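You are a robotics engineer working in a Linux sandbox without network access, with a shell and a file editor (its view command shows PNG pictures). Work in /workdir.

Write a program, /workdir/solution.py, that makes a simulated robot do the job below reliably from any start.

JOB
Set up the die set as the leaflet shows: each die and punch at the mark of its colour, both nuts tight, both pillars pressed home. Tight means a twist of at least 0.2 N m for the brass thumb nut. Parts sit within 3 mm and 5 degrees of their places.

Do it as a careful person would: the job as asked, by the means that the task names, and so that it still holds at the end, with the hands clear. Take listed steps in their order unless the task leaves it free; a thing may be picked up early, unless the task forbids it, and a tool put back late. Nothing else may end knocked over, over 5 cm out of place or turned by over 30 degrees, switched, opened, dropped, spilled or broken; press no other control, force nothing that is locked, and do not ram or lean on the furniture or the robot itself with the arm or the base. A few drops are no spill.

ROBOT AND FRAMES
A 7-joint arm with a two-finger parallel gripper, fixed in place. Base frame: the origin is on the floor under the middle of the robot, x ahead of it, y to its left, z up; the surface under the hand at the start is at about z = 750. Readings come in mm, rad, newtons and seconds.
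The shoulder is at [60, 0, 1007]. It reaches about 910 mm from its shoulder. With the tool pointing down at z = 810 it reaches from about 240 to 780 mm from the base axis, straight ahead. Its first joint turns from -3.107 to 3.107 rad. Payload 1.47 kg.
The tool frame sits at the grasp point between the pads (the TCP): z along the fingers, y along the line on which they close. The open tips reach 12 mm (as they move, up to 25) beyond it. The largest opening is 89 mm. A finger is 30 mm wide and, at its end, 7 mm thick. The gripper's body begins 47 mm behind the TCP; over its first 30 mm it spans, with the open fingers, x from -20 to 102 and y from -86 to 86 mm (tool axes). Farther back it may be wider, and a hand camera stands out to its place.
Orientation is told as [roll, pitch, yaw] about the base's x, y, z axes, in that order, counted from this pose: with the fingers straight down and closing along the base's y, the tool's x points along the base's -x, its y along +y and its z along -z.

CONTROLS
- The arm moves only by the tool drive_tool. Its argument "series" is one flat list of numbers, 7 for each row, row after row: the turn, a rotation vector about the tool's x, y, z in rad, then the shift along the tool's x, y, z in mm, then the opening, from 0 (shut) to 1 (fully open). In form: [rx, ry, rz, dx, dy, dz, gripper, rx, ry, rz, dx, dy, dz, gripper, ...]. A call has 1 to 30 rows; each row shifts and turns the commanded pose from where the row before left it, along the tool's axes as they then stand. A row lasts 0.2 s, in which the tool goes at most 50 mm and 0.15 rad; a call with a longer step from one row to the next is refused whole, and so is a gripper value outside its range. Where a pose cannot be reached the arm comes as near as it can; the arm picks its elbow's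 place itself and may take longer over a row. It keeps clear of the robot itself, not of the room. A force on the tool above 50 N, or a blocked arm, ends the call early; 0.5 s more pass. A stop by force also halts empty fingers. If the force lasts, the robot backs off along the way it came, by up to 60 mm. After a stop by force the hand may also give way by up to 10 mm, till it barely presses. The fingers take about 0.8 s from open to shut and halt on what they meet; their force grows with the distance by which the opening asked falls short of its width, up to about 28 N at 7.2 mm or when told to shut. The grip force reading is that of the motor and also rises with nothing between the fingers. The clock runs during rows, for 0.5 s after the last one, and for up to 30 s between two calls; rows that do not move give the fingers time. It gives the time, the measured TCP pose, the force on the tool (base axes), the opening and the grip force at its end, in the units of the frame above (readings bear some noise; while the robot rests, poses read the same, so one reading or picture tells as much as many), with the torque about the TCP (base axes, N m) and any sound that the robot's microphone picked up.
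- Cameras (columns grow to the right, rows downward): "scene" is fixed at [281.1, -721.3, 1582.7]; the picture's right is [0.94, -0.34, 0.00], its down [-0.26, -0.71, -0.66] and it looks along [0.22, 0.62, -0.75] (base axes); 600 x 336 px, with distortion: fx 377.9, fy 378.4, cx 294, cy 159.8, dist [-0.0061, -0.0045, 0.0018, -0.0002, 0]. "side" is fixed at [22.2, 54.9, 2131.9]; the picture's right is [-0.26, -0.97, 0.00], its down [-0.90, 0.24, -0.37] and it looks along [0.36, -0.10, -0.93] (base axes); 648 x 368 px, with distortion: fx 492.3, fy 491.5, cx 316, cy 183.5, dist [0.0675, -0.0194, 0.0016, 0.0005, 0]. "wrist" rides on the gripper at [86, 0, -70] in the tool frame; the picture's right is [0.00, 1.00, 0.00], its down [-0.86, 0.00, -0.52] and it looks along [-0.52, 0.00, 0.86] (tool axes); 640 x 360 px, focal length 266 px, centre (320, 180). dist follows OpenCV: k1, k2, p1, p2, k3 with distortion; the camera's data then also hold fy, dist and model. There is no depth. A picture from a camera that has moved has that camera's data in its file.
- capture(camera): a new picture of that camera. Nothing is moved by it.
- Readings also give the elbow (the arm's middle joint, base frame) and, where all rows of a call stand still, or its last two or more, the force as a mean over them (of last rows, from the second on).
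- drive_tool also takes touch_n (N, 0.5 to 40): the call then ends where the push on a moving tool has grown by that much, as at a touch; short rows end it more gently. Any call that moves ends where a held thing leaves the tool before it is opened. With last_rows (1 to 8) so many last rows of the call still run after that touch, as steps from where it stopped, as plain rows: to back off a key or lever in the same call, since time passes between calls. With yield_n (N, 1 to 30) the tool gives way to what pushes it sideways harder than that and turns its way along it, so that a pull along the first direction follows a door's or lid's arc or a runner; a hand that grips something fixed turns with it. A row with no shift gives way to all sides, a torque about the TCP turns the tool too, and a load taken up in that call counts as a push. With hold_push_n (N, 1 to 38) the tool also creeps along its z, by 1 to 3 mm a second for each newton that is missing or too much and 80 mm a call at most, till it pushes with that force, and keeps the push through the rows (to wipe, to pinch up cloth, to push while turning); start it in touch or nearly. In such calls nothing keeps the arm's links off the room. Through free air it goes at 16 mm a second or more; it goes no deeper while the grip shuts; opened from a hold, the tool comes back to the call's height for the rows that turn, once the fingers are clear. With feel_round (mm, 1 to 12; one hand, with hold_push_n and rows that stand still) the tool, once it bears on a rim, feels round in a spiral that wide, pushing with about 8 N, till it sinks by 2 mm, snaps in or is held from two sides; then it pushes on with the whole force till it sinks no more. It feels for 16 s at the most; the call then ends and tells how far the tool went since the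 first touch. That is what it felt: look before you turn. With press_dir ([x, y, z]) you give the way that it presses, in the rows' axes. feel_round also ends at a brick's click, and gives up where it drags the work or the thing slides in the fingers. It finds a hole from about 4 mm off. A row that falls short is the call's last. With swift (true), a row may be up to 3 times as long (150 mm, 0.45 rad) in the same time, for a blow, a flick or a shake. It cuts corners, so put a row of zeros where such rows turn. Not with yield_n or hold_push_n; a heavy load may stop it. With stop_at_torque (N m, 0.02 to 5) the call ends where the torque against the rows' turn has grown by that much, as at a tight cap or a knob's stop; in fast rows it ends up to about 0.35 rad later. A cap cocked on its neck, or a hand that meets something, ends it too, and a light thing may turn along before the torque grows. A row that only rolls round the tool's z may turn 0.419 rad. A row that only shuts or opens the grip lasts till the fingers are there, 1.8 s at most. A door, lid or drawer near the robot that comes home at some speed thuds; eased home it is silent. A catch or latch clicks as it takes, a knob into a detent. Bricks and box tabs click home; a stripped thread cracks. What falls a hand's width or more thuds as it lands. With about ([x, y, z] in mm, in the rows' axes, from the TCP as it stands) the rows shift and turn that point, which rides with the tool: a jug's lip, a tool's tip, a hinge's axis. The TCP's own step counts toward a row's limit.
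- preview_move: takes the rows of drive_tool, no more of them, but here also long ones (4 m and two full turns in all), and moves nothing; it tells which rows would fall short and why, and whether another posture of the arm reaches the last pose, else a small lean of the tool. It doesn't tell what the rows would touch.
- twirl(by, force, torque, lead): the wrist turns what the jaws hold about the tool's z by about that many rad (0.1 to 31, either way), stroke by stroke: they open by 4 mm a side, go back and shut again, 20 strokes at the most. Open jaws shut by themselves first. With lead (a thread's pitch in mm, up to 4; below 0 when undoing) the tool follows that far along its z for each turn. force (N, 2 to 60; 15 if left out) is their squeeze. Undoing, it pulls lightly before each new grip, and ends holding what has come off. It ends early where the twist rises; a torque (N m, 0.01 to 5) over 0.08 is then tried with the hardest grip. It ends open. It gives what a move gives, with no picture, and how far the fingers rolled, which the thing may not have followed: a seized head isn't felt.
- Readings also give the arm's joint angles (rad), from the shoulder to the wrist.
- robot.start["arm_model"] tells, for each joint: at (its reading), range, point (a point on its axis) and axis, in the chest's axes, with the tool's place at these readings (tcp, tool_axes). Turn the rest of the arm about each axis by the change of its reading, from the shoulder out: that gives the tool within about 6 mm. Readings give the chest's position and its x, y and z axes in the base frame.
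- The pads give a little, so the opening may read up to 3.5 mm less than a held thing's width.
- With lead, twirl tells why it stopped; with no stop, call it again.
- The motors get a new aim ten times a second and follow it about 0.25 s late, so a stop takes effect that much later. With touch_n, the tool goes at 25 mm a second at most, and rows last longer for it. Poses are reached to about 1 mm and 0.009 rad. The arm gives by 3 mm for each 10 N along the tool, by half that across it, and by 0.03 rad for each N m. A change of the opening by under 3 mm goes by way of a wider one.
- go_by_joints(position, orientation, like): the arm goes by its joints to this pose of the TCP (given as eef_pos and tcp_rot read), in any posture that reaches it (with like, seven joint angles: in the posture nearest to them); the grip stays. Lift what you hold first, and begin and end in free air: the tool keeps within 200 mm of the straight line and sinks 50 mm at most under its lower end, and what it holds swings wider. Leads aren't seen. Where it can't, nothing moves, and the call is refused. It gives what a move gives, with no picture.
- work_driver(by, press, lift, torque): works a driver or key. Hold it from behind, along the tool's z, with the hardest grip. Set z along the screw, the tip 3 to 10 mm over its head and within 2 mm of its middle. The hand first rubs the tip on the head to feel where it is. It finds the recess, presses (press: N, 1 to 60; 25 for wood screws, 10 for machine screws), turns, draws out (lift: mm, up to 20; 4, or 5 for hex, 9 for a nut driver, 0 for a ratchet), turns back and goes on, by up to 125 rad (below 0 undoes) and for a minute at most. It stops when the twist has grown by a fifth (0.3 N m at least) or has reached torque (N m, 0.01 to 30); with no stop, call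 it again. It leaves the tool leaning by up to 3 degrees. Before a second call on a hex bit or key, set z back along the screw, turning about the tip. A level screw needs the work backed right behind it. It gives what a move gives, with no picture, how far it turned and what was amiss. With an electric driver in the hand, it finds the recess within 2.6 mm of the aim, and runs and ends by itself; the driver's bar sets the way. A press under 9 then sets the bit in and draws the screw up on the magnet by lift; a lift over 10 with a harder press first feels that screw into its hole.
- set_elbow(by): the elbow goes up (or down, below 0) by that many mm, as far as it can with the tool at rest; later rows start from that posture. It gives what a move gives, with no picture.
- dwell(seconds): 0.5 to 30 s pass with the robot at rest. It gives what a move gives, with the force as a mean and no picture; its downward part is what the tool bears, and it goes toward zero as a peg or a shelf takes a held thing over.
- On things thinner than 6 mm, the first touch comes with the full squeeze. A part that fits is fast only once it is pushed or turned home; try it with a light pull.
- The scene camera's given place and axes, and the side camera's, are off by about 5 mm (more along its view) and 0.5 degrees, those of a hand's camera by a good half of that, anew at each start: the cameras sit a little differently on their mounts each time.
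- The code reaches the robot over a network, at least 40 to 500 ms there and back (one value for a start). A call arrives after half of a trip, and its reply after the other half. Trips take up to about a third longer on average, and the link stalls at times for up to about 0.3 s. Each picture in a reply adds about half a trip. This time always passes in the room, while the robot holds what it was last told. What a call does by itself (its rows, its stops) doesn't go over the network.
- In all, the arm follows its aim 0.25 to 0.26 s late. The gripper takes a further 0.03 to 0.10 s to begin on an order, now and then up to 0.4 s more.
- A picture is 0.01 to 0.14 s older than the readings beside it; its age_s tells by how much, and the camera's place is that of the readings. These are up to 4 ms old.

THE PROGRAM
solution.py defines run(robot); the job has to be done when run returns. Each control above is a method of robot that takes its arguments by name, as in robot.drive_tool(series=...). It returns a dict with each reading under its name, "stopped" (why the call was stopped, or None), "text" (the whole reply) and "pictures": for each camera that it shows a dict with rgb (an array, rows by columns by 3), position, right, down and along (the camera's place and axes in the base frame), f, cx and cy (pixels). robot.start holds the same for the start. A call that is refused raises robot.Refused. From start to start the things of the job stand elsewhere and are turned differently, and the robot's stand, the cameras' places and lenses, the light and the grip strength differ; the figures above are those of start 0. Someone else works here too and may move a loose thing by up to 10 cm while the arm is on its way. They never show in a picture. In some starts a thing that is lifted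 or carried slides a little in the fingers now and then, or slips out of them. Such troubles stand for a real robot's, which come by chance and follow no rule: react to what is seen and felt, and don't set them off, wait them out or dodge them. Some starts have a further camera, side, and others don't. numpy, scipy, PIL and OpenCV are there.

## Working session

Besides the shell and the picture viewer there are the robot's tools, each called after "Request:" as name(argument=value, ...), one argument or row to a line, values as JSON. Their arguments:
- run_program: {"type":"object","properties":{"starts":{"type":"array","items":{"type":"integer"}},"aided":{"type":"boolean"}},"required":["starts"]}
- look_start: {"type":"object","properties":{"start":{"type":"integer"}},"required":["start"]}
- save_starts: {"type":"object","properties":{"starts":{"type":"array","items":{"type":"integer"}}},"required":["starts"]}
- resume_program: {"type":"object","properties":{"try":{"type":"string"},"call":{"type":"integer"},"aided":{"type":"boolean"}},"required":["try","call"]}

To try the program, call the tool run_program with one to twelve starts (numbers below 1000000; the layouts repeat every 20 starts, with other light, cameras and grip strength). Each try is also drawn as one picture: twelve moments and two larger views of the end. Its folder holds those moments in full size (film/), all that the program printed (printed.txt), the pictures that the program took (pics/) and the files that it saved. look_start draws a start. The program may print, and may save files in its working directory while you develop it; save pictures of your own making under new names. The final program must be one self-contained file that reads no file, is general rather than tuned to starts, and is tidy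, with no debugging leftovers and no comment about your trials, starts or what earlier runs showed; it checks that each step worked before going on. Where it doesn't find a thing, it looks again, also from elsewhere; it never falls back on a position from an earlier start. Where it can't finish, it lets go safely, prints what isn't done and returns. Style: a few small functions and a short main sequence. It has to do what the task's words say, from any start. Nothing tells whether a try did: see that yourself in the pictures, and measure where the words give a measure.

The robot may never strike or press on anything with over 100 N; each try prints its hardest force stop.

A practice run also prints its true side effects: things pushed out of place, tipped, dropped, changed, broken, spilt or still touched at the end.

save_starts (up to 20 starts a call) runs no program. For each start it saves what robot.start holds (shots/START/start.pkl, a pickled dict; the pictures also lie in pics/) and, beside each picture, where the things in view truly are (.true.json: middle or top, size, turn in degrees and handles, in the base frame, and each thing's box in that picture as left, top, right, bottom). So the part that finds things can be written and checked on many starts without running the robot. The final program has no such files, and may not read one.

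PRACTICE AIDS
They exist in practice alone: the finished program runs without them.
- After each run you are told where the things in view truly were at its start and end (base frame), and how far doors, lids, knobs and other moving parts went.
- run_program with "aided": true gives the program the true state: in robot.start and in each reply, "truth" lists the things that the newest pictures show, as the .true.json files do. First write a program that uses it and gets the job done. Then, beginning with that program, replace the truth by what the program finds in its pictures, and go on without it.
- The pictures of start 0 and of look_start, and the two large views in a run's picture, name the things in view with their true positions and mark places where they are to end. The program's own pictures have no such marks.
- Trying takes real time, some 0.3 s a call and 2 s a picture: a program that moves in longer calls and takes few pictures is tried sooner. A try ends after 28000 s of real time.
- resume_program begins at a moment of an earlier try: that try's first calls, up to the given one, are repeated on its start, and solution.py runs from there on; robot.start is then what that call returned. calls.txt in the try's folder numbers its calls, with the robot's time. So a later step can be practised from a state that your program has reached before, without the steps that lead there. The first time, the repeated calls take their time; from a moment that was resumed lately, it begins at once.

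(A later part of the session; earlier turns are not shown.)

```bash
cd /workdir && cat dev/p1_arm.py dev/p2_kit.py
```

```text
"""Sets up the die set: dies, spacers, guide plate, nuts, pillars, sleeves, punches, striker.

Lengths are in mm. Poses are 4 x 4 matrices in the kit's frame, whose origin lies on the
table under the middle of the die base, with y along the row of pockets and z up.
"""
from contextlib import suppress
from dataclasses import dataclass
from functools import lru_cache
from itertools import product

import cv2
import numpy as np
from numpy.linalg import inv, norm
from scipy import ndimage
from scipy.optimize import linear_sum_assignment
from scipy.spatial.transform import Rotation

X, Y, Z = np.eye(3)


class Trouble(Exception):
    """A step did not work out; it may be tried again."""


# ---------------------------------------------------------------- geometry

def unit(v):
    return v / np.maximum(norm(v, axis=-1, keepdims=True), 1e-9)


def dot(a, b):
    return (a * b).sum(-1)


def ramp(value, easy, limit):
    """A cost: 0 up to the easy value, 1 at the limit, infinite beyond it."""
    return np.where(value > limit, np.inf, np.maximum(value - easy, 0) / (limit - easy))


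def shift(*v):
    T = np.eye(4)
    T[:3, 3] = v
    return T


def turn(rotvec):
    T = np.eye(4)
    T[:3, :3] = cv2.Rodrigues(np.asarray(rotvec, float))[0]
    return T


def rotvec(T):
    return Rotation.from_matrix(T[:3, :3]).as_rotvec()


def apply(T, points):
    return points @ np.swapaxes(T[..., :3, :3], -1, -2) + T[..., None, :3, 3]


def heading(angle):
    return np.array([np.cos(angle), np.sin(angle), 0.0])


def swing(a, b):
    """The shortest turn that takes direction a to direction b."""
    axis = np.cross(a, b)
    return turn((unit(axis) if norm(axis) > 1e-9 else X) * np.arctan2(norm(axis), a @ b))


def hand_down(yaw):
    return turn(Z * yaw) @ turn(Y * np.pi)


def drawn_back(tool, distance):
    """The tool's pose moved up, in the plane of its pads."""
    return shift(*distance * unit(Z - tool[2, 1] * tool[:3, 1])) @ tool


def glide(A, B, step, twist=0.12):
    """Poses from A to B. The yaw goes by way of 180 degrees, the middle of the wrist's range."""
    def numbers(T):
        lean = swing(-Z, T[:3, 2])
        y = (lean.T @ T)[:3, 1]
        ahead = np.arctan2(T[1, 3], T[0, 3])
        return np.r_[T[:3, 3], rotvec(lean), (np.arctan2(-y[0], y[1]) - ahead) % (2 * np.pi) + ahead]
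    a, b = numbers(A), numbers(B)
    count = int(max(norm((b - a)[:3]) / step, (norm((b - a)[3:6]) + abs(b - a)[6]) / twist)) + 1
    return [shift(*v[:3]) @ turn(v[3:6]) @ hand_down(v[6]) for v in np.linspace(a, b, count + 1)[1:]]


# ---------------------------------------------------------------- the arm

FULL_GAP = 88.8
SHOULDER = np.array([60, 0, 1007])


class Arm:
    """Moves the tool to poses given in the kit's frame, and keeps the newest readings."""

    def __init__(self, robot):
        self.robot = robot
        self.kit, self.mount = shift(620, 0, 750), np.eye(4)
        self.read(robot.start)
        self.aim, self.opening = self.measured, self.gap

    def read(self, reply):
        roll, pitch, yaw = reply["tcp_rot"]
        self.measured = shift(*reply["eef_pos"]) @ turn(Z * yaw) @ turn(Y * pitch) @ turn(X * roll) @ hand_down(0)
        self.gap, self.force, self.joints = reply["finger_gap"], reply["ft_force"], list(reply["joint angles"])
        self.reply = reply  # dev
        return reply

    def call(self, control, **arguments):
        try:
            return self.read(getattr(self.robot, control)(**{k: v for k, v in arguments.items() if v is not None}))
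        except self.robot.Refused as refusal:
            raise Trouble(refusal) from None

    @property
    def pose(self):
        return inv(self.kit) @ self.measured

    @property
    def wanted(self):
        return inv(self.kit) @ self.aim

    def above(self, T):
        return self.pose[2, 3] - T[2, 3]

    def strain(self, T):
        """How awkward tool poses are for the arm with its elbow up; infinite if out of reach."""
        T = self.kit @ T
        z = T[..., :3, 2]
        behind = T[..., :3, 3] - 247 * z - SHOULDER
        forearm, bend = behind * (1, 1, 0), 1
        for _ in range(3):
            offset = unit(forearm - dot(forearm, z)[..., None] * z)
            wrist = behind - 76 * offset
            far, out = norm(wrist, axis=-1, keepdims=True), unit(wrist)
            down = unit(out * out[..., 2:] - Z)
            droop = np.arccos(np.clip((far ** 2 + 351 ** 2 - 298 ** 2) / (2 * far * 351), -1, 1)) + 0.22
            forearm = (np.cos(droop) + 0.3) * out + np.sin(droop) * down
            bend = np.minimum(bend, dot(np.cos(droop) * down - np.sin(droop) * out, z))
        return (ramp(far[..., 0], 610, 642) + ramp(-far[..., 0], -300, -225) + ramp(-bend, -0.55, -0.15)
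                + ramp(-dot(T[..., :3, 0], offset), 0.4, 0.87))

    def go_by_joints(self, aim, like):
        angles = Rotation.from_matrix((aim @ hand_down(0))[:3, :3]).as_euler("xyz")
        self.call("go_by_joints", position=aim[:3, 3].tolist(), orientation=angles.tolist(), like=like)
        self.aim = aim

    def home(self):
        """Goes up, and from there to the middle of every joint's range."""
        with suppress(Trouble):
            self.move(shift(0, 0, max(0, 260 - self.wanted[2, 3])) @ self.wanted)
        if self.pose[2, 3] < 170:
            raise Trouble("the arm can't rise")
        self.go_by_joints(shift(480, 0, 1050) @ hand_down(np.pi), [0, 0, 0, 1.6, 0, 1.6, 0])

    def true_up(self, tolerance=0):
        """Rows are relative, so their small errors add up; this commands the pose afresh."""
        if norm((self.aim - self.measured)[:3, 3]) >= tolerance:
            with suppress(Trouble):
                self.go_by_joints(self.aim, self.joints)

    def relax(self):
        """Aims at where the tool is, so that it pushes on nothing."""
        self.aim = self.measured
        self.true_up()

    def mind_posture(self):
        """The elbow wanders and the wrist may flip; in free air this puts them right."""
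        if self.joints[5] < 0 and abs(self.joints[4]) > 1.2:
            log("FLIPPED", self.joints)  # dev
            self.home()
        elif abs(self.joints[2]) > 0.35:
            self.call("set_elbow", by=300)

    def unwind(self):
        """Rolls the hand back to the middle of the wrist's range."""
        self.drive([turn(-self.joints[6] / 10 * Z)] * 10)
        self.relax()

    def drive(self, steps, **options):
        rows = [[*rotvec(S), *S[:3, 3], min(1, self.opening / FULL_GAP)] for S in steps]
        return self.call("drive_tool", series=np.ravel(rows).tolist(), **options)

    def move(self, *goals, step=40, rest=1, touch=None):
        """Goes through the goals and comes to rest; False if the call was stopped on the way."""
        path = [self.aim]
        for goal in goals:
            path += glide(path[-1], self.kit @ goal, step)
        for first in range(0, len(path) - 1, 30 - rest):
            leg = path[first:first + 31 - rest]
            stopped = self.drive([inv(A) @ B for A, B in zip(leg, leg[1:])] + [np.eye(4)] * rest, touch_n=touch)["stopped"]
            if stopped and "row's line" in stopped:
                line = [T for A, B in zip(leg, leg[1:]) for T in glide(A, B, 0.3)]
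                self.aim = min(line, key=lambda T: norm((T - self.measured)[:3, 3]))
            elif stopped or norm((leg[-1] - self.measured)[:3, 3]) > 9 + norm(self.force):
                self.relax()
                raise Trouble(stopped or "the arm fell short")
            else:
                self.aim = leg[-1]
            if stopped:
                return False
        return True

    def rise(self, distance, step=8):
        """Goes up, in the plane of the pads."""
        return self.move(drawn_back(self.wanted, distance), step=step)

    def grip(self, opening):
        self.opening = opening
        self.drive([np.eye(4)] * 2)

    def holds(self, width):
        return self.opening == 0 and -max(4.5, width / 6) < self.gap - width < 2.5

    def press(self, *forces, feel=None, stroke=0 * X):
        """Pushes down with each force in turn, feeling round or stroking if asked, and relaxes; gives what is told."""
        axes = self.pose[:3, :3]
        steps, down = [shift(*stroke @ axes / 10)] * 10, (-Z @ axes).tolist()
        told = [self.drive(steps, hold_push_n=force, feel_round=feel, press_dir=down)["text"] for force in forces]
        self.relax()
        return " ".join(told)


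# ---------------------------------------------------------------- shapes

HUES = {"red": 2, "orange": 21, "yellow": 43, "green": 127, "blue": 217}
COLOURS = ["red", "yellow", "green", "blue"]
BOARD, BASE_TOP = 12, 36
PILLAR_LENGTH, PILLAR_FOOT = 110, 16
THREAD = 7.5  # how far above its seat a nut takes to the thread
POCKETS, STUDS, PILLAR_HOLES = (54, 18, -18, -54), (88, -88), (122, -122)
RACK_HOLES = [(35, y) for y in (200, 255, 310, 365)]
STAND_HOLES = [(35, -245), (35, -315)]

# What is built onto the kit's board, as boxes: x from, x to, y from, y to, top.
FIXTURES = ([(-194, 94, -397, 397, BOARD), (-48, 48, -140, 140, BASE_TOP),
             (18, 52, 184, 381, 36), (18, 52, -332, -228, 28), (-130, 75, 443, 600, 8)]
            + [(-57, 57, y - 18, y + 18, 21) for y in (-131, 131)]
            + [(-61, -49, y - 6, y + 6, 21) for _, y in RACK_HOLES]
            + [(-4, 4, y - 4, y + 4, 81) for y in STUDS]
            + [(-160, -116, y - 5, y + 5, 20) for y in (-350, -214, -78, 78)])


class Shape:
    """A rigid thing: drums round its z axis, maybe a slab, and samples of its edges.

    An edge's look says what lies inside it: the thing's "colour", "bare" of that colour, "dark",
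    or metal of any shade ("steel", "brass").
    """

    def __init__(self, drums=(), circles=(), slab=None, rectangles=(), lying_tilt=0.0, reversible=False):
        self.drums, self.slab, self.lying_tilt, self.reversible = drums, slab, lying_tilt, reversible
        samples = []

        def ring(radius, centre, face, mode, look, count=24):
            for out in map(heading, (np.arange(count) + 0.5) * 2 * np.pi / count):
                samples.append((centre + radius * out, out, face * Z, mode, look))

        def frame(half_x, half_y, centre, face, mode, look):
            for side, (out, reach, half) in product((1, -1), ((X, half_x, half_y), (Y, half_y, half_x))):
                for along in np.linspace(2 - half, half - 2, int(half / 4) + 4):
                    samples.append((centre + side * reach * out + along * np.cross(Z, out), side * out, face * Z, mode, look))
        for radius, low, high, look in drums:
            ring(radius - 0.25, (low + 0.25) * Z, -1, "rim", look)
            ring(radius - 0.25, (high - 0.25) * Z, 1, "rim", look)
            for z in np.arange(low + 2, high - 1, 3):
                ring(radius, z * Z, 0, "side", look, 36)
        for radius, y, z, look in circles:
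            ring(radius, y * Y + z * Z, 1 if z else -1, "flat", look, 16)
        for x, y, z, half_x, half_y, look in rectangles:
            frame(half_x, half_y, (x, y, z), 1, "flat", look)
        for z, face in ((0, -1), (12, 1)) if slab else ():
            frame(*slab[:2], z * Z, face, "rim", "steel")
        self.points, self.outs, self.faces, modes, self.looks = map(np.array, zip(*samples))
        self.rim, self.side = modes == "rim", modes == "side"
        self.tangents = np.where(self.side[:, None], Z, np.cross(Z, self.outs))
        self.radius, self.neck, self.height = drums[-1][:3] if drums else (0, 0, 12)
        self.head = max((self.neck + self.height) / 2, self.height - 18)
        self.long = bool(slab) or self.height > 60
        self.width = 2 * (slab[0] if slab else self.radius)

    def lowest(self, T):
        return apply(T, self.points)[:, 2].min() - 0.25


SHAPES = {
    "die": Shape([(12, 0, 19.7, "steel"), (12.4, 19.7, 30, "colour")], [(8, 0, 30, "bare")]),
    "punch": Shape([(3.3, 0, 6.5, "steel"), (6, 6.5, 39, "steel"), (11.7, 39, 52.4, "colour")], lying_tilt=0.19),
    "sleeve": Shape([(10.8, 0, 24, "colour")], [(6.5, 0, z, "dark") for z in (0, 24)], reversible=True),
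    "spacer": Shape([(10, 0, 18, "dark")], [(4.9, 0, z, "dark") for z in (0, 18)], reversible=True),
    "nut": Shape([(7, 0, 4.7, "brass"), (12.7, 4.7, 14, "colour")], [(3.9, 0, z, "dark") for z in (0, 14)]),
    "pillar": Shape([(7, 0, 16, "steel"), (10, 16, 19, "steel"), (4.7, 109, 110, "steel"), (7, 19, 104, "steel")]),
    "guide plate": Shape([], [(5.3, y, 12, "dark") for y in STUDS] + [(7, y, 12, "steel") for y in POCKETS],
                         (24, 106, 16), [(0, 0, 12, 24, 106, "steel")]),
    "striker plate": Shape([(12.5, 12, 42, "steel")], [(8.5, y, 12, "dark") for y in PILLAR_HOLES],
                           (22, 140, 12), [(0, 0, 12, 22, 140, "steel")]),
    "leaflet": Shape([], [], (210, 150, 12), [(0, 0, 12, 210, 150, "steel"), (130, -100, 12, 69, 11.3, "dark")]),
}


def apart(shape, A, B):
    """How far two poses of a part differ, at the worse end of its slab or head."""
    ends = np.outer((1, -1), shape.slab[1] * Y) if shape.slab else np.outer((shape.neck, shape.height), Z)
    a, b = apply(A, ends), apply(B, ends)
    return min(norm(a - c, axis=1).max() for c in [b] + [b[::-1]] * bool(shape.slab or shape.reversible))


@dataclass(eq=False)
class Part:
    kind: str
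    colour: str
    goal: np.ndarray
    pose: np.ndarray = None
    done: bool = False
    stops: int = 0
    troubles: int = 0

    @property
    def shape(self):
        return SHAPES[self.kind]

    @property
    def head(self):
        """The middle of the piece by which the part is found and gripped."""
        return self.pose[:3, 3] + self.shape.head * self.pose[:3, 2]

    def __str__(self):
        return f"{self.colour} {self.kind}" if self.kind in ("die", "punch") else self.kind


def leaflet(colours):
    """The leaflet's steps, each a list of parts with their places."""
    steps = [("die", colours, POCKETS, 18), ("spacer", ["dark"] * 2, STUDS, 36), ("guide plate", ["dark"], [0], 54),
             ("nut", ["yellow"] * 2, STUDS, 66), ("pillar", ["dark"] * 2, PILLAR_HOLES, 20),
             ("sleeve", ["orange"] * 4, POCKETS, 66), ("punch", colours, POCKETS, 51), ("striker plate", ["dark"], [0], 104)]
    return [[Part(kind, colour, shift(0, y, z)) for colour, y in zip(tints, ys)] for kind, tints, ys, z in steps]


def box(xs, ys, zs):
    return np.array(list(product(xs, ys, zs)), float)


def tip_reach(gap):
    return np.interp(gap, [31, 45, 67, 89], [25.1, 23.6, 19.7, 12.4])


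CIRCLE = np.array([heading(a) for a in np.arange(20) * np.pi / 10])


class Relief:
    """How high things stand, on a grid of 1 mm."""
    ORIGIN = np.array([520, 700])

    def __init__(self, parts=()):
        self.top = np.zeros((900, 1400), np.float32)
        for x0, x1, y0, y1, top in FIXTURES:
            self.add(box((x0, x1), (y0, y1), [top]))
        for part in parts:
            shape = part.shape
            for radius, low, high, _ in shape.drums:
                self.add(apply(part.pose, np.vstack([radius * CIRCLE + z * Z for z in (low, high)])))
            if shape.slab:
                half_x, half_y, thick = shape.slab
                cuts = np.linspace(-half_y, half_y, 2 + int(20 * abs(part.pose[2, 1])))
                for ys in zip(cuts, cuts[1:]):
                    self.add(apply(part.pose, box((-half_x, half_x), ys, (0, thick))))

    def add(self, points):
        outline = cv2.convexHull(np.round(points[:, 1::-1] + self.ORIGIN[::-1]).astype(np.int32))
        layer = cv2.fillConvexPoly(np.zeros_like(self.top), outline, float(points[:, 2].max()))
        np.maximum(self.top, layer, out=self.top)

    def cells(self, points):
        index = np.clip(np.round(points[..., :2] + self.ORIGIN), 0, np.array(self.top.shape) - 1).astype(int)
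        return index[..., 0], index[..., 1]

    def under(self, points):
        return self.top[self.cells(points)]

    def free(self, points):
        return points[..., 2] > cv2.dilate(self.top, np.ones((7, 7)))[self.cells(points)]


GROUND = Relief()
```

```bash
cd /workdir && cat dev/p7_job.py
```

```text
# ---------------------------------------------------------------- handling

TORQUES = (0.3, 0.3, 0.3, 0.27, 0.25, 0.25, 0.23)  # N m; less is asked once a weak grip has done its utmost
PRESS_FIT = 8.5  # how far a pillar stands proud before it is pressed


def pick(bench, part, plan):
    """Grips the part; gives its pose in the tool's frame."""
    arm = bench.arm
    bench.travel(drawn_back(plan.take, 40), plan.width + 7)
    arm.move(plan.take, step=4.5, touch=5)
    log_arm(arm, "at take", plan.take)  # dev
    if norm((arm.pose - plan.take)[:3, 3]) > 3.5:
        raise Trouble("the fingers met something")
    arm.grip(0)
    if not arm.holds(plan.width):
        arm.grip(max(plan.width, arm.gap) + 7)
        raise Trouble("the grip missed")
    return inv(plan.grasp @ shift(*(inv(plan.take) @ arm.pose)[:3, 3] * (1, 0, 1)))


def carry(bench, part, held, tool):
    """Lifts the gripped part and takes it over everything to this pose of the tool."""
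    bench.arm.move(shift(0, 0, 30) @ bench.arm.wanted, step=8)
    bench.travel(tool, 0, part, held)


def seat(bench, part, plan, held):
    """Carries the part to its place and lowers it till it bears, feeling for the way in if it stands on a rim."""
    arm, leave = bench.arm, plan.leave @ inv(held @ plan.grasp)
    proud = PRESS_FIT if part.kind == "pillar" and plan.final else 0
    carry(bench, part, held, shift(0, 0, plan.depth + 18) @ leave)
    log_held(bench, part, held)  # dev
    arm.move(shift(0, 0, -6) @ leave, step=3, touch=5)
    log_arm(arm, "down", leave)  # dev
    for force, feel, tolerance in ((6, None, 1), (10, 4, 2), (13, 4, 2.5)):
        if arm.above(leave) > proud + tolerance:
            arm.press(force, feel=feel)
            log_arm(arm, "felt" if feel else "pushed", leave)  # dev
    if arm.above(leave) > max(proud + 2.5, plan.depth - 8):
        raise Trouble("it would not go in")
    arm.relax()


def transfer(bench, part, plan):
    """Carries out a plan. A part that can't be seated is put back where it was."""
    arm = bench.arm
    log_plan(part, plan)  # dev
    held = pick(bench, part, plan)
    try:
        seat(bench, part, plan, held)
        part.stops += not plan.final
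    except Trouble:
        if arm.holds(plan.width):
            carry(bench, part, held, shift(0, 0, 40) @ plan.take)
            arm.move(plan.take, step=3, touch=5)
        raise
    finally:
        part.pose = arm.pose @ held
    arm.grip(plan.width + 5)
    arm.rise(30, step=5)


def let_go(arm):
    """Sets down whatever the fingers hold and takes them away."""
    if arm.gap > arm.opening + 5:
        arm.move(shift(0, 0, 20 - arm.wanted[2, 3]) @ arm.wanted, step=3, touch=4)
        arm.grip(arm.gap + 6)
    arm.rise(40, step=6)


def come_down_on(bench, part, height, gap):
    """Brings the fingers, pointing straight down, over the part's place; gives the pose with their tips at that height."""
    tools = np.array([part.goal @ shift(0, 0, height + tip_reach(gap)) @ hand_down(yaw) for yaw in np.radians(range(0, 360, 10))])
    tool = tools[np.argmin(np.minimum(bench.arm.strain(tools), 9) - 0.1 * tools[:, 0, 0])]
    bench.travel(drawn_back(tool, 30), gap)
    return tool


def twirl_down(arm, tool, height):
    """Twirls till the nut takes the torque, with the fingers clear of the guide plate's rings."""
    for torque in TORQUES:
        stopped = arm.call("twirl", by=25, lead=1.25, torque=torque)["stopped"] or ""
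        log_arm(arm, f"twirl {torque}", tool)  # dev
        arm.opening, clear = arm.gap, arm.above(tool) > -2
        arm.unwind()
        if clear and "torque asked for" in stopped:
            return True
        height = max(2.5, height - 3) if clear else height + 1
        arm.mind_posture()
        arm.move(drawn_back(tool, height), step=4)
    return False


def tighten(bench, nut):
    """Runs the nut down its stud, and looks whether it is seated. One that proves to be hub up is taken off."""
    arm, height = bench.arm, max(2.5, nut.pose[2, 3] - nut.goal[2, 3])
    tool = come_down_on(bench, nut, 7, 32)
    arm.move(drawn_back(tool, height), step=4, touch=5)
    arm.grip(0)
    if arm.holds(nut.shape.width):
        tight, nut.pose = twirl_down(arm, tool, height), nut.goal
        arm.rise(25, step=5)
        bench.inspect(nut)
        return tight and apart(nut.shape, nut.pose, nut.goal) < 2.5
    arm.grip(32)
    nut.pose = nut.goal @ shift(0, 0, nut.shape.height) @ turn(X * np.pi)
    relocate(bench, nut)
    return False


def press_home(bench, pillar):
    """Presses on the pillar's top with shut fingers; it is home if it snapped in or stands that low."""
    arm, tool = bench.arm, come_down_on(bench, pillar, PILLAR_LENGTH, 0)
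    arm.move(drawn_back(tool, -4), step=3, touch=4)
    heard = arm.press(14, 19, 24)
    proud = arm.above(tool)
    log_arm(arm, "pressed " + str("snap" in heard), tool)  # dev
    arm.rise(25, step=5)
    return abs(proud) < (2.5 if "snap" in heard else 1)


FASTENINGS = {"nut": tighten, "pillar": press_home}


def roll(bench, part):
    """Rolls a lying part a little way under the shut fingers."""
    arm = bench.arm
    tool, stroke = plan_roll(Room(arm, bench.others(part)), part)
    bench.travel(drawn_back(tool, 30), 0)
    arm.move(drawn_back(tool, -3), step=2.5, touch=3)
    log_arm(arm, f"roll {stroke}", tool)  # dev
    arm.press(4, stroke=stroke)
    log_arm(arm, "rolled", tool)  # dev
    arm.rise(20, step=5)
    part.pose = shift(*stroke / 2) @ part.pose


def relocate(bench, part):
    """Moves the part on; where it can't be gripped, moves a neighbour that is in the way, or rolls it clear."""
    def plan_for(mover, *without):
        return make_plan(Room(bench.arm, bench.others(mover, *without)), mover, aside=mover.kind != part.kind)

    def distance(other):
        return norm((apply(other.pose, other.shape.points) - part.head)[:, :2], axis=1).min()
    near = sorted((p for p in bench.others(part) if not p.done and distance(p) < 120), key=distance)
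    if plan := plan_for(part):
        return transfer(bench, part, plan)
    for count, other in enumerate(near, 1):
        if plan_for(part, *near[:count]):
            bench.inspect(other)
            if plan := plan_for(other):
                return transfer(bench, other, plan)
    roll(bench, part)


def advance(bench, part):
    """Looks at the part, and does the next thing that it needs."""
    bench.inspect(part)
    distance = apart(part.shape, part.pose, part.goal)
    if part.kind in FASTENINGS and distance < 11:
        part.done = FASTENINGS[part.kind](bench, part)
        if not part.done:
            raise Trouble("it is not fast")
    elif distance < 2.5:
        part.done = True
    else:
        relocate(bench, part)


def attempt(bench, part):
    """Advances the part; after a mishap frees the hand, and now and then takes stock."""
    try:
        advance(bench, part)
    except Trouble as trouble:
        print(f"{part}: {trouble}")
        log("TROUBLE", part, trouble)  # dev
        log_arm(bench.arm, "trouble", np.eye(4))  # dev
        part.troubles += 1
        with suppress(Trouble):
            let_go(bench.arm)
            if part.troubles % 3 == 2:
                bench.take_stock()


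def assemble(bench, steps):
    """Works at the first unfinished step, its tipped parts first, till all are done or the tries run out."""
    steps = [sorted(step, key=lambda p: p.pose is None or p.pose[2, 2] > 0.9) for step in steps]
    for _ in range(120):
        waiting = next(filter(None, ([part for part in step if not part.done] for step in steps)), None)
        if not waiting or min(part.troubles for part in waiting) >= 9:
            return
        attempt(bench, min(waiting, key=lambda part: part.troubles // 3))


def run(robot):
    bench = Bench(robot)
    try:
        assemble(bench, bench.survey())
        bench.look(np.array([-60, 0, 0]), 380)
    except Trouble as trouble:
        print(f"Stopped: {trouble}.")
    undone = [str(part) for part in bench.parts if not part.done] if bench.leaflet in bench.parts else ["everything"]
    print("Not done: " + ", ".join(undone) if undone else "The die set is put together.")
```

```bash
cd /workdir && cat dev/p3_see.py dev/p4_find.py
```

```text
# ---------------------------------------------------------------- seeing

CAMERA = shift(86.2, 0, -69.6) @ turn(-0.5434 * Y) @ turn(np.pi / 2 * Z)
STROKES = [np.uint8((abs(cells @ across) < 0.55) & (norm(cells, axis=2) < 25))
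           for cells in [box(range(-25, 26), range(-25, 26), [0]).reshape(51, 51, 3)] for across in CIRCLE[:10]]


class View:
    """A picture of the hand camera, with one layer for each look."""

    def __init__(self, arm, picture):
        self.arm, self.layers = arm, self.split(np.asarray(picture["rgb"], np.float32))
        self.rgb = picture["rgb"]  # dev
        self.focal, self.centre = picture["f"], np.array([picture["cx"], picture["cy"]]) - 0.5
        self.given = np.eye(4)
        self.given[:3, :3] = Rotation.from_matrix(np.transpose([picture[k] for k in ("right", "down", "along")])).as_matrix()
        self.given[:3, 3] = arm.measured[:3, 3] - self.given[:3, :3] @ inv(CAMERA)[:3, 3]
        self.clear = self.beside_fingers(arm.gap)

    def beside_fingers(self, gap):
        clear = np.zeros_like(self.layers["dark"])
        clear[2:-2, 2:-2] = 1
        for side, (near, far, thick) in product((1, -1), ((-0.7, 19, 9), (18, 41, 14), (39, 55, 21), (52, 66, 45))):
            corners = box((-15.7, 15.7), side * (gap / 2 + np.array([-0.7, thick])), tip_reach(gap) - np.array([near, far]))
            pixels = self.pixels(apply(inv(CAMERA @ self.arm.mount), corners))
            cv2.fillConvexPoly(clear, cv2.convexHull(pixels.round().astype(np.int32)), 0)
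        return clear

    @staticmethod
    def split(rgb):
        grey = rgb.mean(2)
        plain = (np.ptp(rgb, axis=2) < 0.3 * grey) & (grey > 40) & (grey < 135)
        if plain.sum() > 5000:
            rgb = rgb / np.median(rgb[plain] / grey[plain, None], 0)
        hue = cv2.cvtColor(cv2.GaussianBlur(rgb, (0, 0), 0.6), cv2.COLOR_RGB2HSV)[..., 0]
        chroma = np.maximum(np.ptp(rgb, axis=2) - 0.17 * rgb.min(2) - 4, 0)
        layers = {"dark": 100 * np.log(280 / (cv2.GaussianBlur(grey, (0, 0), 0.5) + 25)), "light": rgb.max(2)}
        for name, middle in HUES.items():
            width, gain = (12, 1) if middle < 90 else (35, 1.6)
            layers[name] = gain * chroma * np.clip((width - abs((hue - middle + 180) % 360 - 180)) / 3, 0, 1)
        layers = {name: cv2.convertScaleAbs(layer) for name, layer in layers.items()}
        smooth = cv2.medianBlur(layers["dark"], 3)
        layers["blot"] = smooth - np.max([cv2.morphologyEx(smooth, cv2.MORPH_OPEN, line) for line in STROKES], 0)
        return layers

    @property
    def pose(self):
        return inv(self.arm.kit) @ self.given @ self.arm.mount

    def pixels(self, local):
        return local[..., :2] / np.maximum(local[..., 2:], 1) * self.focal + self.centre

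    def project(self, points):
        local = apply(inv(self.pose), points.reshape(-1, 3))
        return self.pixels(local).astype(np.float32).reshape(*points.shape[:-1], 2)

    def sees(self, point, colour):
        """Whether a thing there is in the picture and, if it may be brass, not white with glare."""
        ring = self.project(point + 10 * CIRCLE)
        glare = colour == "yellow" and np.mean(sample(self.layers["dark"], ring) < 12) > 0.25
        return sample(self.clear, ring).mean() > 0.7 and not glare

    def mask(self, colour, pixels):
        """How surely these pixels show the colour, from 0 to 1."""
        if colour == "dark":
            return np.minimum(sample(self.layers["blot"], pixels) / 35, 1)
        return np.minimum(sample(self.layers[colour], pixels) / (0.3 * sample(self.layers["light"], pixels) + 8), 1)


def sample(layer, pixels):
    values = cv2.remap(layer, pixels.reshape(len(pixels), -1, 2), None, cv2.INTER_LINEAR)
    return values.reshape(pixels.shape[:-1]).astype(np.float32)


def outline(shape, T, view):
    """The edge samples that the view can see: their places, the ways across them, their looks."""
    eye = apply(inv(T), view.pose[:3, 3])[0]
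    sight = unit(eye - shape.points)
    wall, face = (shape.outs * sight).sum(1), (shape.faces * sight).sum(1)
    shown = np.flatnonzero(np.where(shape.side, abs(wall) < 0.087 * norm(sight[:, :2], axis=1),
                                    np.where(shape.rim, (wall > 0) != (face > 0), face > 0.35)))
    points, sight = shape.points[shown], sight[shown]
    across = unit(np.cross(sight, shape.tangents[shown]))
    across *= np.sign((across * (shape.outs + shape.faces * shape.rim[:, None])[shown]).sum(1))[:, None]
    rays = points[:, None] + sight[:, None] * np.array([2, 4, 7, 11, 16, 22, 29, 38])[:, None]
    world = apply(T, rays)
    hidden = world[..., 2] < GROUND.under(world) - 3
    for radius, low, high, _ in shape.drums:
        hidden |= (norm(rays[..., :2], axis=2) < radius - 0.6) & (abs(rays[..., 2] - (low + high) / 2) < (high - low) / 2 - 0.6)
    points, across = apply(T, points), across @ T[:3, :3].T
    ends = view.project(points[:, None] + across[:, None] * np.array([-1.5, 1.5])[:, None])
    keep = ~hidden.any(1) & (sample(view.clear, ends).min(1) > 0)
    return points[keep], across[keep], shape.looks[shown][keep]


def find_edges(shape, colour, T, view, span):
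    """For each visible sample: how far across it the picture's edge lies, how plain that is (0 to 1), its weight."""
    points, across, looks = outline(shape, T, view)
    offsets, plain = np.zeros((2, len(points)))
    steps = np.linspace(-span, span, 31)
    pixel = norm(points - view.pose[:3, 3], axis=1)[:, None] / view.focal
    for look in set(looks):
        which = np.flatnonzero(looks == look)
        inner, outer = (view.project(points[which, None] + across[which, None] * (steps + side * pixel[which])[..., None])
                        for side in ((1.2, -1.2) if look == "bare" else (-1.2, 1.2)))
        name = {"colour": colour, "bare": colour, "steel": "dark", "brass": "dark"}.get(look, look)
        inside = sample(view.layers[name], inner)
        drop = (inside - sample(view.layers[name], outer)) * sample(view.clear, inner) * sample(view.clear, outer)
        drop = abs(drop) if look in ("steel", "brass") else np.maximum(drop, 0)
        best = np.argmax(drop * np.exp(-(steps / span) ** 2), 1)
        rows = np.arange(len(which))
        peak = drop[rows, best]
        near = np.maximum(drop - 0.7 * peak[:, None], 1e-9) * (abs(steps - steps[best, None]) < 2 * pixel[which])
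        offsets[which] = near @ steps / near.sum(1)
        plain[which] = np.minimum(peak / (16 if name == "dark" else 0.3 * inside[rows, best] + 8), 1)
    return points, across, offsets, plain, np.where(np.isin(looks, ("steel", "brass")) & (colour != "dark"), 0.3, 1)


# The ways in which a fit may move, one to a row: so far along, and about, x, y and z.
FREE = np.diag([20.0, 20, 20, 1, 1, 1])
UNTILTED, LEVEL = FREE[[0, 1, 2, 5]], FREE[[0, 1, 5]]


def solve(rows, offsets, weights, play, span):
    """The small motion, within the given play, that explains the offsets."""
    rows, amounts = rows @ play.T, np.zeros(len(play))
    for scale in (1, 0.5, 0.25):
        weighted = rows.T * weights / (1 + ((offsets - rows @ amounts) / (scale * span)) ** 2) ** 2
        amounts = np.linalg.solve(weighted @ rows + span ** 2 * np.eye(len(play)), weighted @ offsets)
    return amounts @ play


def fit(shape, colour, T, views, play=FREE, spans=(7, 5, 4, 3, 2, 2)):
    """Moves pose T till the shape's edges lie on the pictures'; gives it with the share that do."""
    for span in spans:
        found = [find_edges(shape, colour, T, view, span) for view in views]
        if sum(len(edges[0]) for edges in found) < 12:
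            return T, 0.0
        points, across, offsets, plain, weights = map(np.concatenate, zip(*found))
        middle = points.mean(0)
        rows = np.hstack([across, np.cross(points - middle, across)])
        motion = solve(rows, offsets, plain * weights, play, span)
        T = shift(*middle + motion[:3]) @ turn(motion[3:]) @ shift(*-middle) @ T
    return T, np.average(plain * np.exp(-(offsets - rows @ motion) ** 2), weights=weights)


def find_marks(view):
    """The kit's pose in the present frame, and the marks' colours in the order of POCKETS."""
    grid = np.stack(np.meshgrid(np.arange(-300, 300), np.arange(-450, 450), [0], indexing="ij"), -1)[:, :, 0]
    grid = grid + view.pose[:3, 3] * (1, 1, 0) + BASE_TOP * Z
    spots = []
    for colour in COLOURS:
        flat = view.mask(colour, view.project(grid)) > 0.5
        _, _, stats, middles = cv2.connectedComponentsWithStats(flat.astype(np.uint8))
        spots.append([grid[0, 0, :2] + m[::-1] for s, m in zip(stats, middles) if 180 < s[4] < 560])
    for row in map(np.array, product(*spots)):
        order = np.argsort(-row[:, 1])
        along = unit(row[order[0]] - row[order[3]])
        if abs(row[order] - row.mean(0) - np.outer(POCKETS, along)).max() < 3:
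            kit = shift(*row.mean(0), 0) @ turn(Z * np.arctan2(-along[0], along[1])) @ shift(38, 0, 0)
            return kit, [COLOURS[i] for i in order]
    return None, None


def base_shape(colours):
    return Shape([], [(13.5, y, BASE_TOP, "dark") for y in POCKETS] + [(8, y, BASE_TOP, "dark") for y in PILLAR_HOLES], None,
                 [(0, 0, BASE_TOP, 48, 140, "steel")] + [(-38, y, BASE_TOP, 7, 12, c) for y, c in zip(POCKETS, colours)])


def calibrate(arm, base, views):
    """Fits the kit's frame and the camera's mount together; gives the share of edges that fit."""
    play = np.diag([20, 20, 20, 0, 0, 1, 8, 8, 8, 0.03, 0.03, 0.03])
    for span in (7, 5, 3, 2, 1.5, 1.5):
        found = [find_edges(base, None, np.eye(4), view, span) for view in views]
        rows = []
        for view, (points, across, *_) in zip(views, found):
            R, eye = view.pose[:3, :3], view.pose[:3, 3]
            rows.append(np.hstack([across, np.cross(points, across), -across @ R, -np.cross(points - eye, across) @ R]))
        rows, (_, _, offsets, plain, _) = np.vstack(rows), map(np.concatenate, zip(*found))
        motion = solve(rows, offsets, plain, play, span)
        arm.kit = arm.kit @ shift(*motion[:3]) @ turn(motion[3:6])
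        arm.mount = arm.mount @ shift(*motion[6:9]) @ turn(motion[9:])
    return float(np.mean(plain * np.exp(-(offsets - rows @ motion) ** 2)))


# ---------------------------------------------------------------- finding the parts

def table_grid(step, heights):
    return np.stack(np.meshgrid(np.arange(-430, 200, step), np.arange(-480, 600, step), heights, indexing="ij"), -1)


def blend(views, grid, reading):
    """The mean over the views of a reading at the grid's points, with the nearer views counting more."""
    total, weight = 0, 0.1
    for view in views:
        pixels = view.project(grid)
        trust = sample(view.clear, pixels) * np.minimum(330 / norm(grid - view.pose[:3, 3], axis=-1), 1) ** 6
        total, weight = total + trust * reading(view, pixels), weight + trust
    return total / weight


def find_lumps(views, colour, relief):
    """The places at which the views agree on a lump of this colour above the relief, plainest first."""
    grid = table_grid(4, np.arange(2, 100, 4))
    mask = blend(views, grid, lambda view, pixels: view.mask(colour, pixels))
    lump, spots = ndimage.gaussian_filter(mask ** 3 * relief.free(grid), (1.8, 1.8, 1.2), mode="constant"), []
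    while len(spots) < 14 and lump.max() > 0.03:
        spots.append(grid[np.unravel_index(lump.argmax(), lump.shape)])
        lump[norm(grid[:, :, 0, :2] - spots[-1][:2], axis=2) < 22] = 0
    return spots


def find_bars(views, half_x, half_y, relief):
    """Poses of level rectangles of this size, above the relief, along whose sides the views agree on edges."""
    heights, found = (10, 21, 32, 45), []
    grid = table_grid(2, heights)

    def slopes(view, pixels):
        flat = sample(view.layers["dark"], pixels)
        slope = sum(way * np.gradient(flat, axis=axis) for axis, way in enumerate((1, 1j)))
        return slope ** 2 / (abs(slope) ** 2 + 36)
    edges = blend(views, grid, slopes) * relief.free(grid)
    ticks = np.arange(-640, 640, 2)
    square = box(ticks, ticks, [0]).reshape(len(ticks), -1, 3)
    for angle in np.radians(np.arange(0, 180, 2)):
        turned = apply(turn(Z * angle), square)
        cells = np.float32((turned - grid[0, 0, 0])[..., 1::-1] / 2)
        for level, height in enumerate(heights):
            aligned = sample(np.float32((edges[..., level] * np.exp(-2j * angle)).real), cells)
            sides = cv2.dilate(cv2.blur(aligned, (half_y, 1)), np.ones((3, 1)))
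            ends = cv2.dilate(cv2.blur(-aligned, (1, half_x)), np.ones((1, 7)))
            score = (np.minimum(np.roll(sides, half_x // 2, 0), np.roll(sides, -half_x // 2, 0))
                     + 0.2 * (np.roll(ends, half_y // 2, 1) + np.roll(ends, -half_y // 2, 1)))
            for _ in range(3):
                i, j = np.unravel_index(score.argmax(), score.shape)
                found.append((score[i, j], shift(*turned[i, j, :2], height) @ turn(Z * angle)))
                cv2.circle(score, (int(j), int(i)), 20, 0, -1)
    bars = []
    for _, T in sorted(found, key=lambda f: -f[0])[:300]:
        if all(norm((T - B)[:3, 3]) > 9 or abs(T[:3, 0] @ B[:3, 1]) > 0.1 for B in bars):
            bars.append(T)
    return bars[:25]


def overlap(shape, colour, T, views):
    """How well the part's coloured silhouette and the pictures' patches of that colour cover each other."""
    both = either = 1e-9
    for view in views:
        eye, middle = apply(inv(T), view.pose[:3, 3])[0], view.project(apply(T, shape.head * Z))[0]
        scale = view.focal / norm(eye - shape.head * Z) / 2
        patches = [(radius, (low, high), look != "steel") for radius, low, high, look in shape.drums]
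        patches = patches if eye[2] > shape.neck else patches[::-1]
        if eye[2] > shape.height and "bare" in shape.looks:
            patches.append((8, [shape.height], False))
        drawn = np.zeros((96, 96), np.uint8)
        for radius, ends, coloured in patches:
            rims = view.project(apply(T, np.vstack([radius * CIRCLE + z * Z for z in ends])))
            cv2.fillConvexPoly(drawn, cv2.convexHull(np.int32((rims - middle) / scale + 48.5)), int(coloured))
        pixels = np.float32((np.indices((96, 96)).T - 48) * scale + middle)
        near, mask = cv2.dilate(drawn, np.ones((17, 17))) * sample(view.clear, pixels), view.mask(colour, pixels) > 0.6
        both, either = both + (near * (drawn & mask)).sum(), either + (near * (drawn | mask)).sum()
    return both / (either + 1)


def resting_poses(shape, spot):
    """The ways in which a round part rests on a level surface, with its head's middle at the spot."""
    lying = [turn(Z * a) @ turn(Y * (np.pi / 2 - shape.lying_tilt)) for a in np.arange(12 // (1 + shape.reversible)) * np.pi / 6]
    standing = [np.eye(4)] + [turn(Y * np.pi)] * (not shape.reversible)
    return [shift(*spot) @ T @ shift(0, 0, -shape.head) for T in standing + lying]


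def on_foot(spot):
    """The pose of a pillar that stands at this spot: on the board or the table, or in a hole up to its collar."""
    floor = GROUND.under(np.array(spot))
    return shift(*spot[:2], floor - PILLAR_FOOT * (floor > BOARD))


def unlikely(shape, T):
    """A penalty for a pose that floats in the air or is sunk into the kit."""
    points = apply(T, shape.points)
    above = points[:, 2] - GROUND.under(points)
    return 0.1 * (above.min() > 5) + 0.1 * (points[:, 2].min() < -4) + 0.5 * np.mean(above[shape.points[:, 2] > shape.neck] < -3)


def nearest(views, point, colour):
    return sorted((v for v in views if v.sees(point, colour)), key=lambda v: norm(v.pose[:3, 3] - point))[:4]


def best_fit(shape, colour, guesses, views):
    """The best fit from these level poses, as (score, pose). Resting flat on board or table is favoured."""
    def rated(bonus, T, score):
        if not shape.long:
            score += (0.25 if colour == "dark" else 0.5) * (overlap(shape, colour, T, views) ** 2 - score)
        return score + bonus - unlikely(shape, T), T
    head, found = apply(guesses[0], shape.head * Z)[0], [(0, guesses[0])]
    views = nearest(views, head, colour)
    rough = [rated(0, *fit(shape, colour, T, views, UNTILTED, (7, 5, 3))) for T in guesses if len(views) > 1]
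    for _, T in sorted(rough, key=lambda f: -f[0])[:3]:
        found.append(rated(0, *fit(shape, colour, T, views, FREE, (12, 9) * bool(shape.slab) + (7, 5, 4, 3, 2, 2))))
        found.append(rated(0.02, *fit(shape, colour, T, views, UNTILTED, (3, 2, 2))))
        T = found[-1][1]
        for rise in (-shape.lowest(T), BOARD - shape.lowest(T)):
            if abs(rise) < 4:
                found.append(rated(0.05, *fit(shape, colour, shift(0, 0, rise) @ T, views, LEVEL, (3, 2, 2))))
    return max(found, key=lambda f: f[0])


def fit_round(shape, colour, spot, views):
    """The best fit of a round part near the spot; which way it points is told only from right at its place."""
    found = []
    while len(found) < 3:
        found.append(best_fit(shape, colour, resting_poses(shape, spot), views))
        last, spot = spot, apply(found[-1][1], shape.head * Z)[0]
        if norm(spot - last) < 2:
            break
    return max(found, key=lambda f: f[0])


def best_of(shape, guesses, views):
    """The best fit of a long steel part from poses that may lie far apart."""
    return max((best_fit(shape, "dark", [T], views) for T in guesses), key=lambda f: f[0], default=(0, np.eye(4)))


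def still_there(part, views):
    return fit(part.shape, part.colour, part.pose, nearest(views, part.head, part.colour), LEVEL)[1] > 0.3


def find_leaflet(views):
    """The pose of the leaflet, which leans back behind the board."""
    leaning = turn(-np.pi / 2 * Z) @ turn(1.08 * X) @ shift(0, 150, -12)
    fits = [fit(SHAPES["leaflet"], "paper", shift(*foot) @ leaning, views, LEVEL, (16, 12, 8, 5, 3))
            for foot in box((106, 118, 130, 142), range(-90, 170, 20), [0])]
    return max(fits, key=lambda f: f[1])[0]
```

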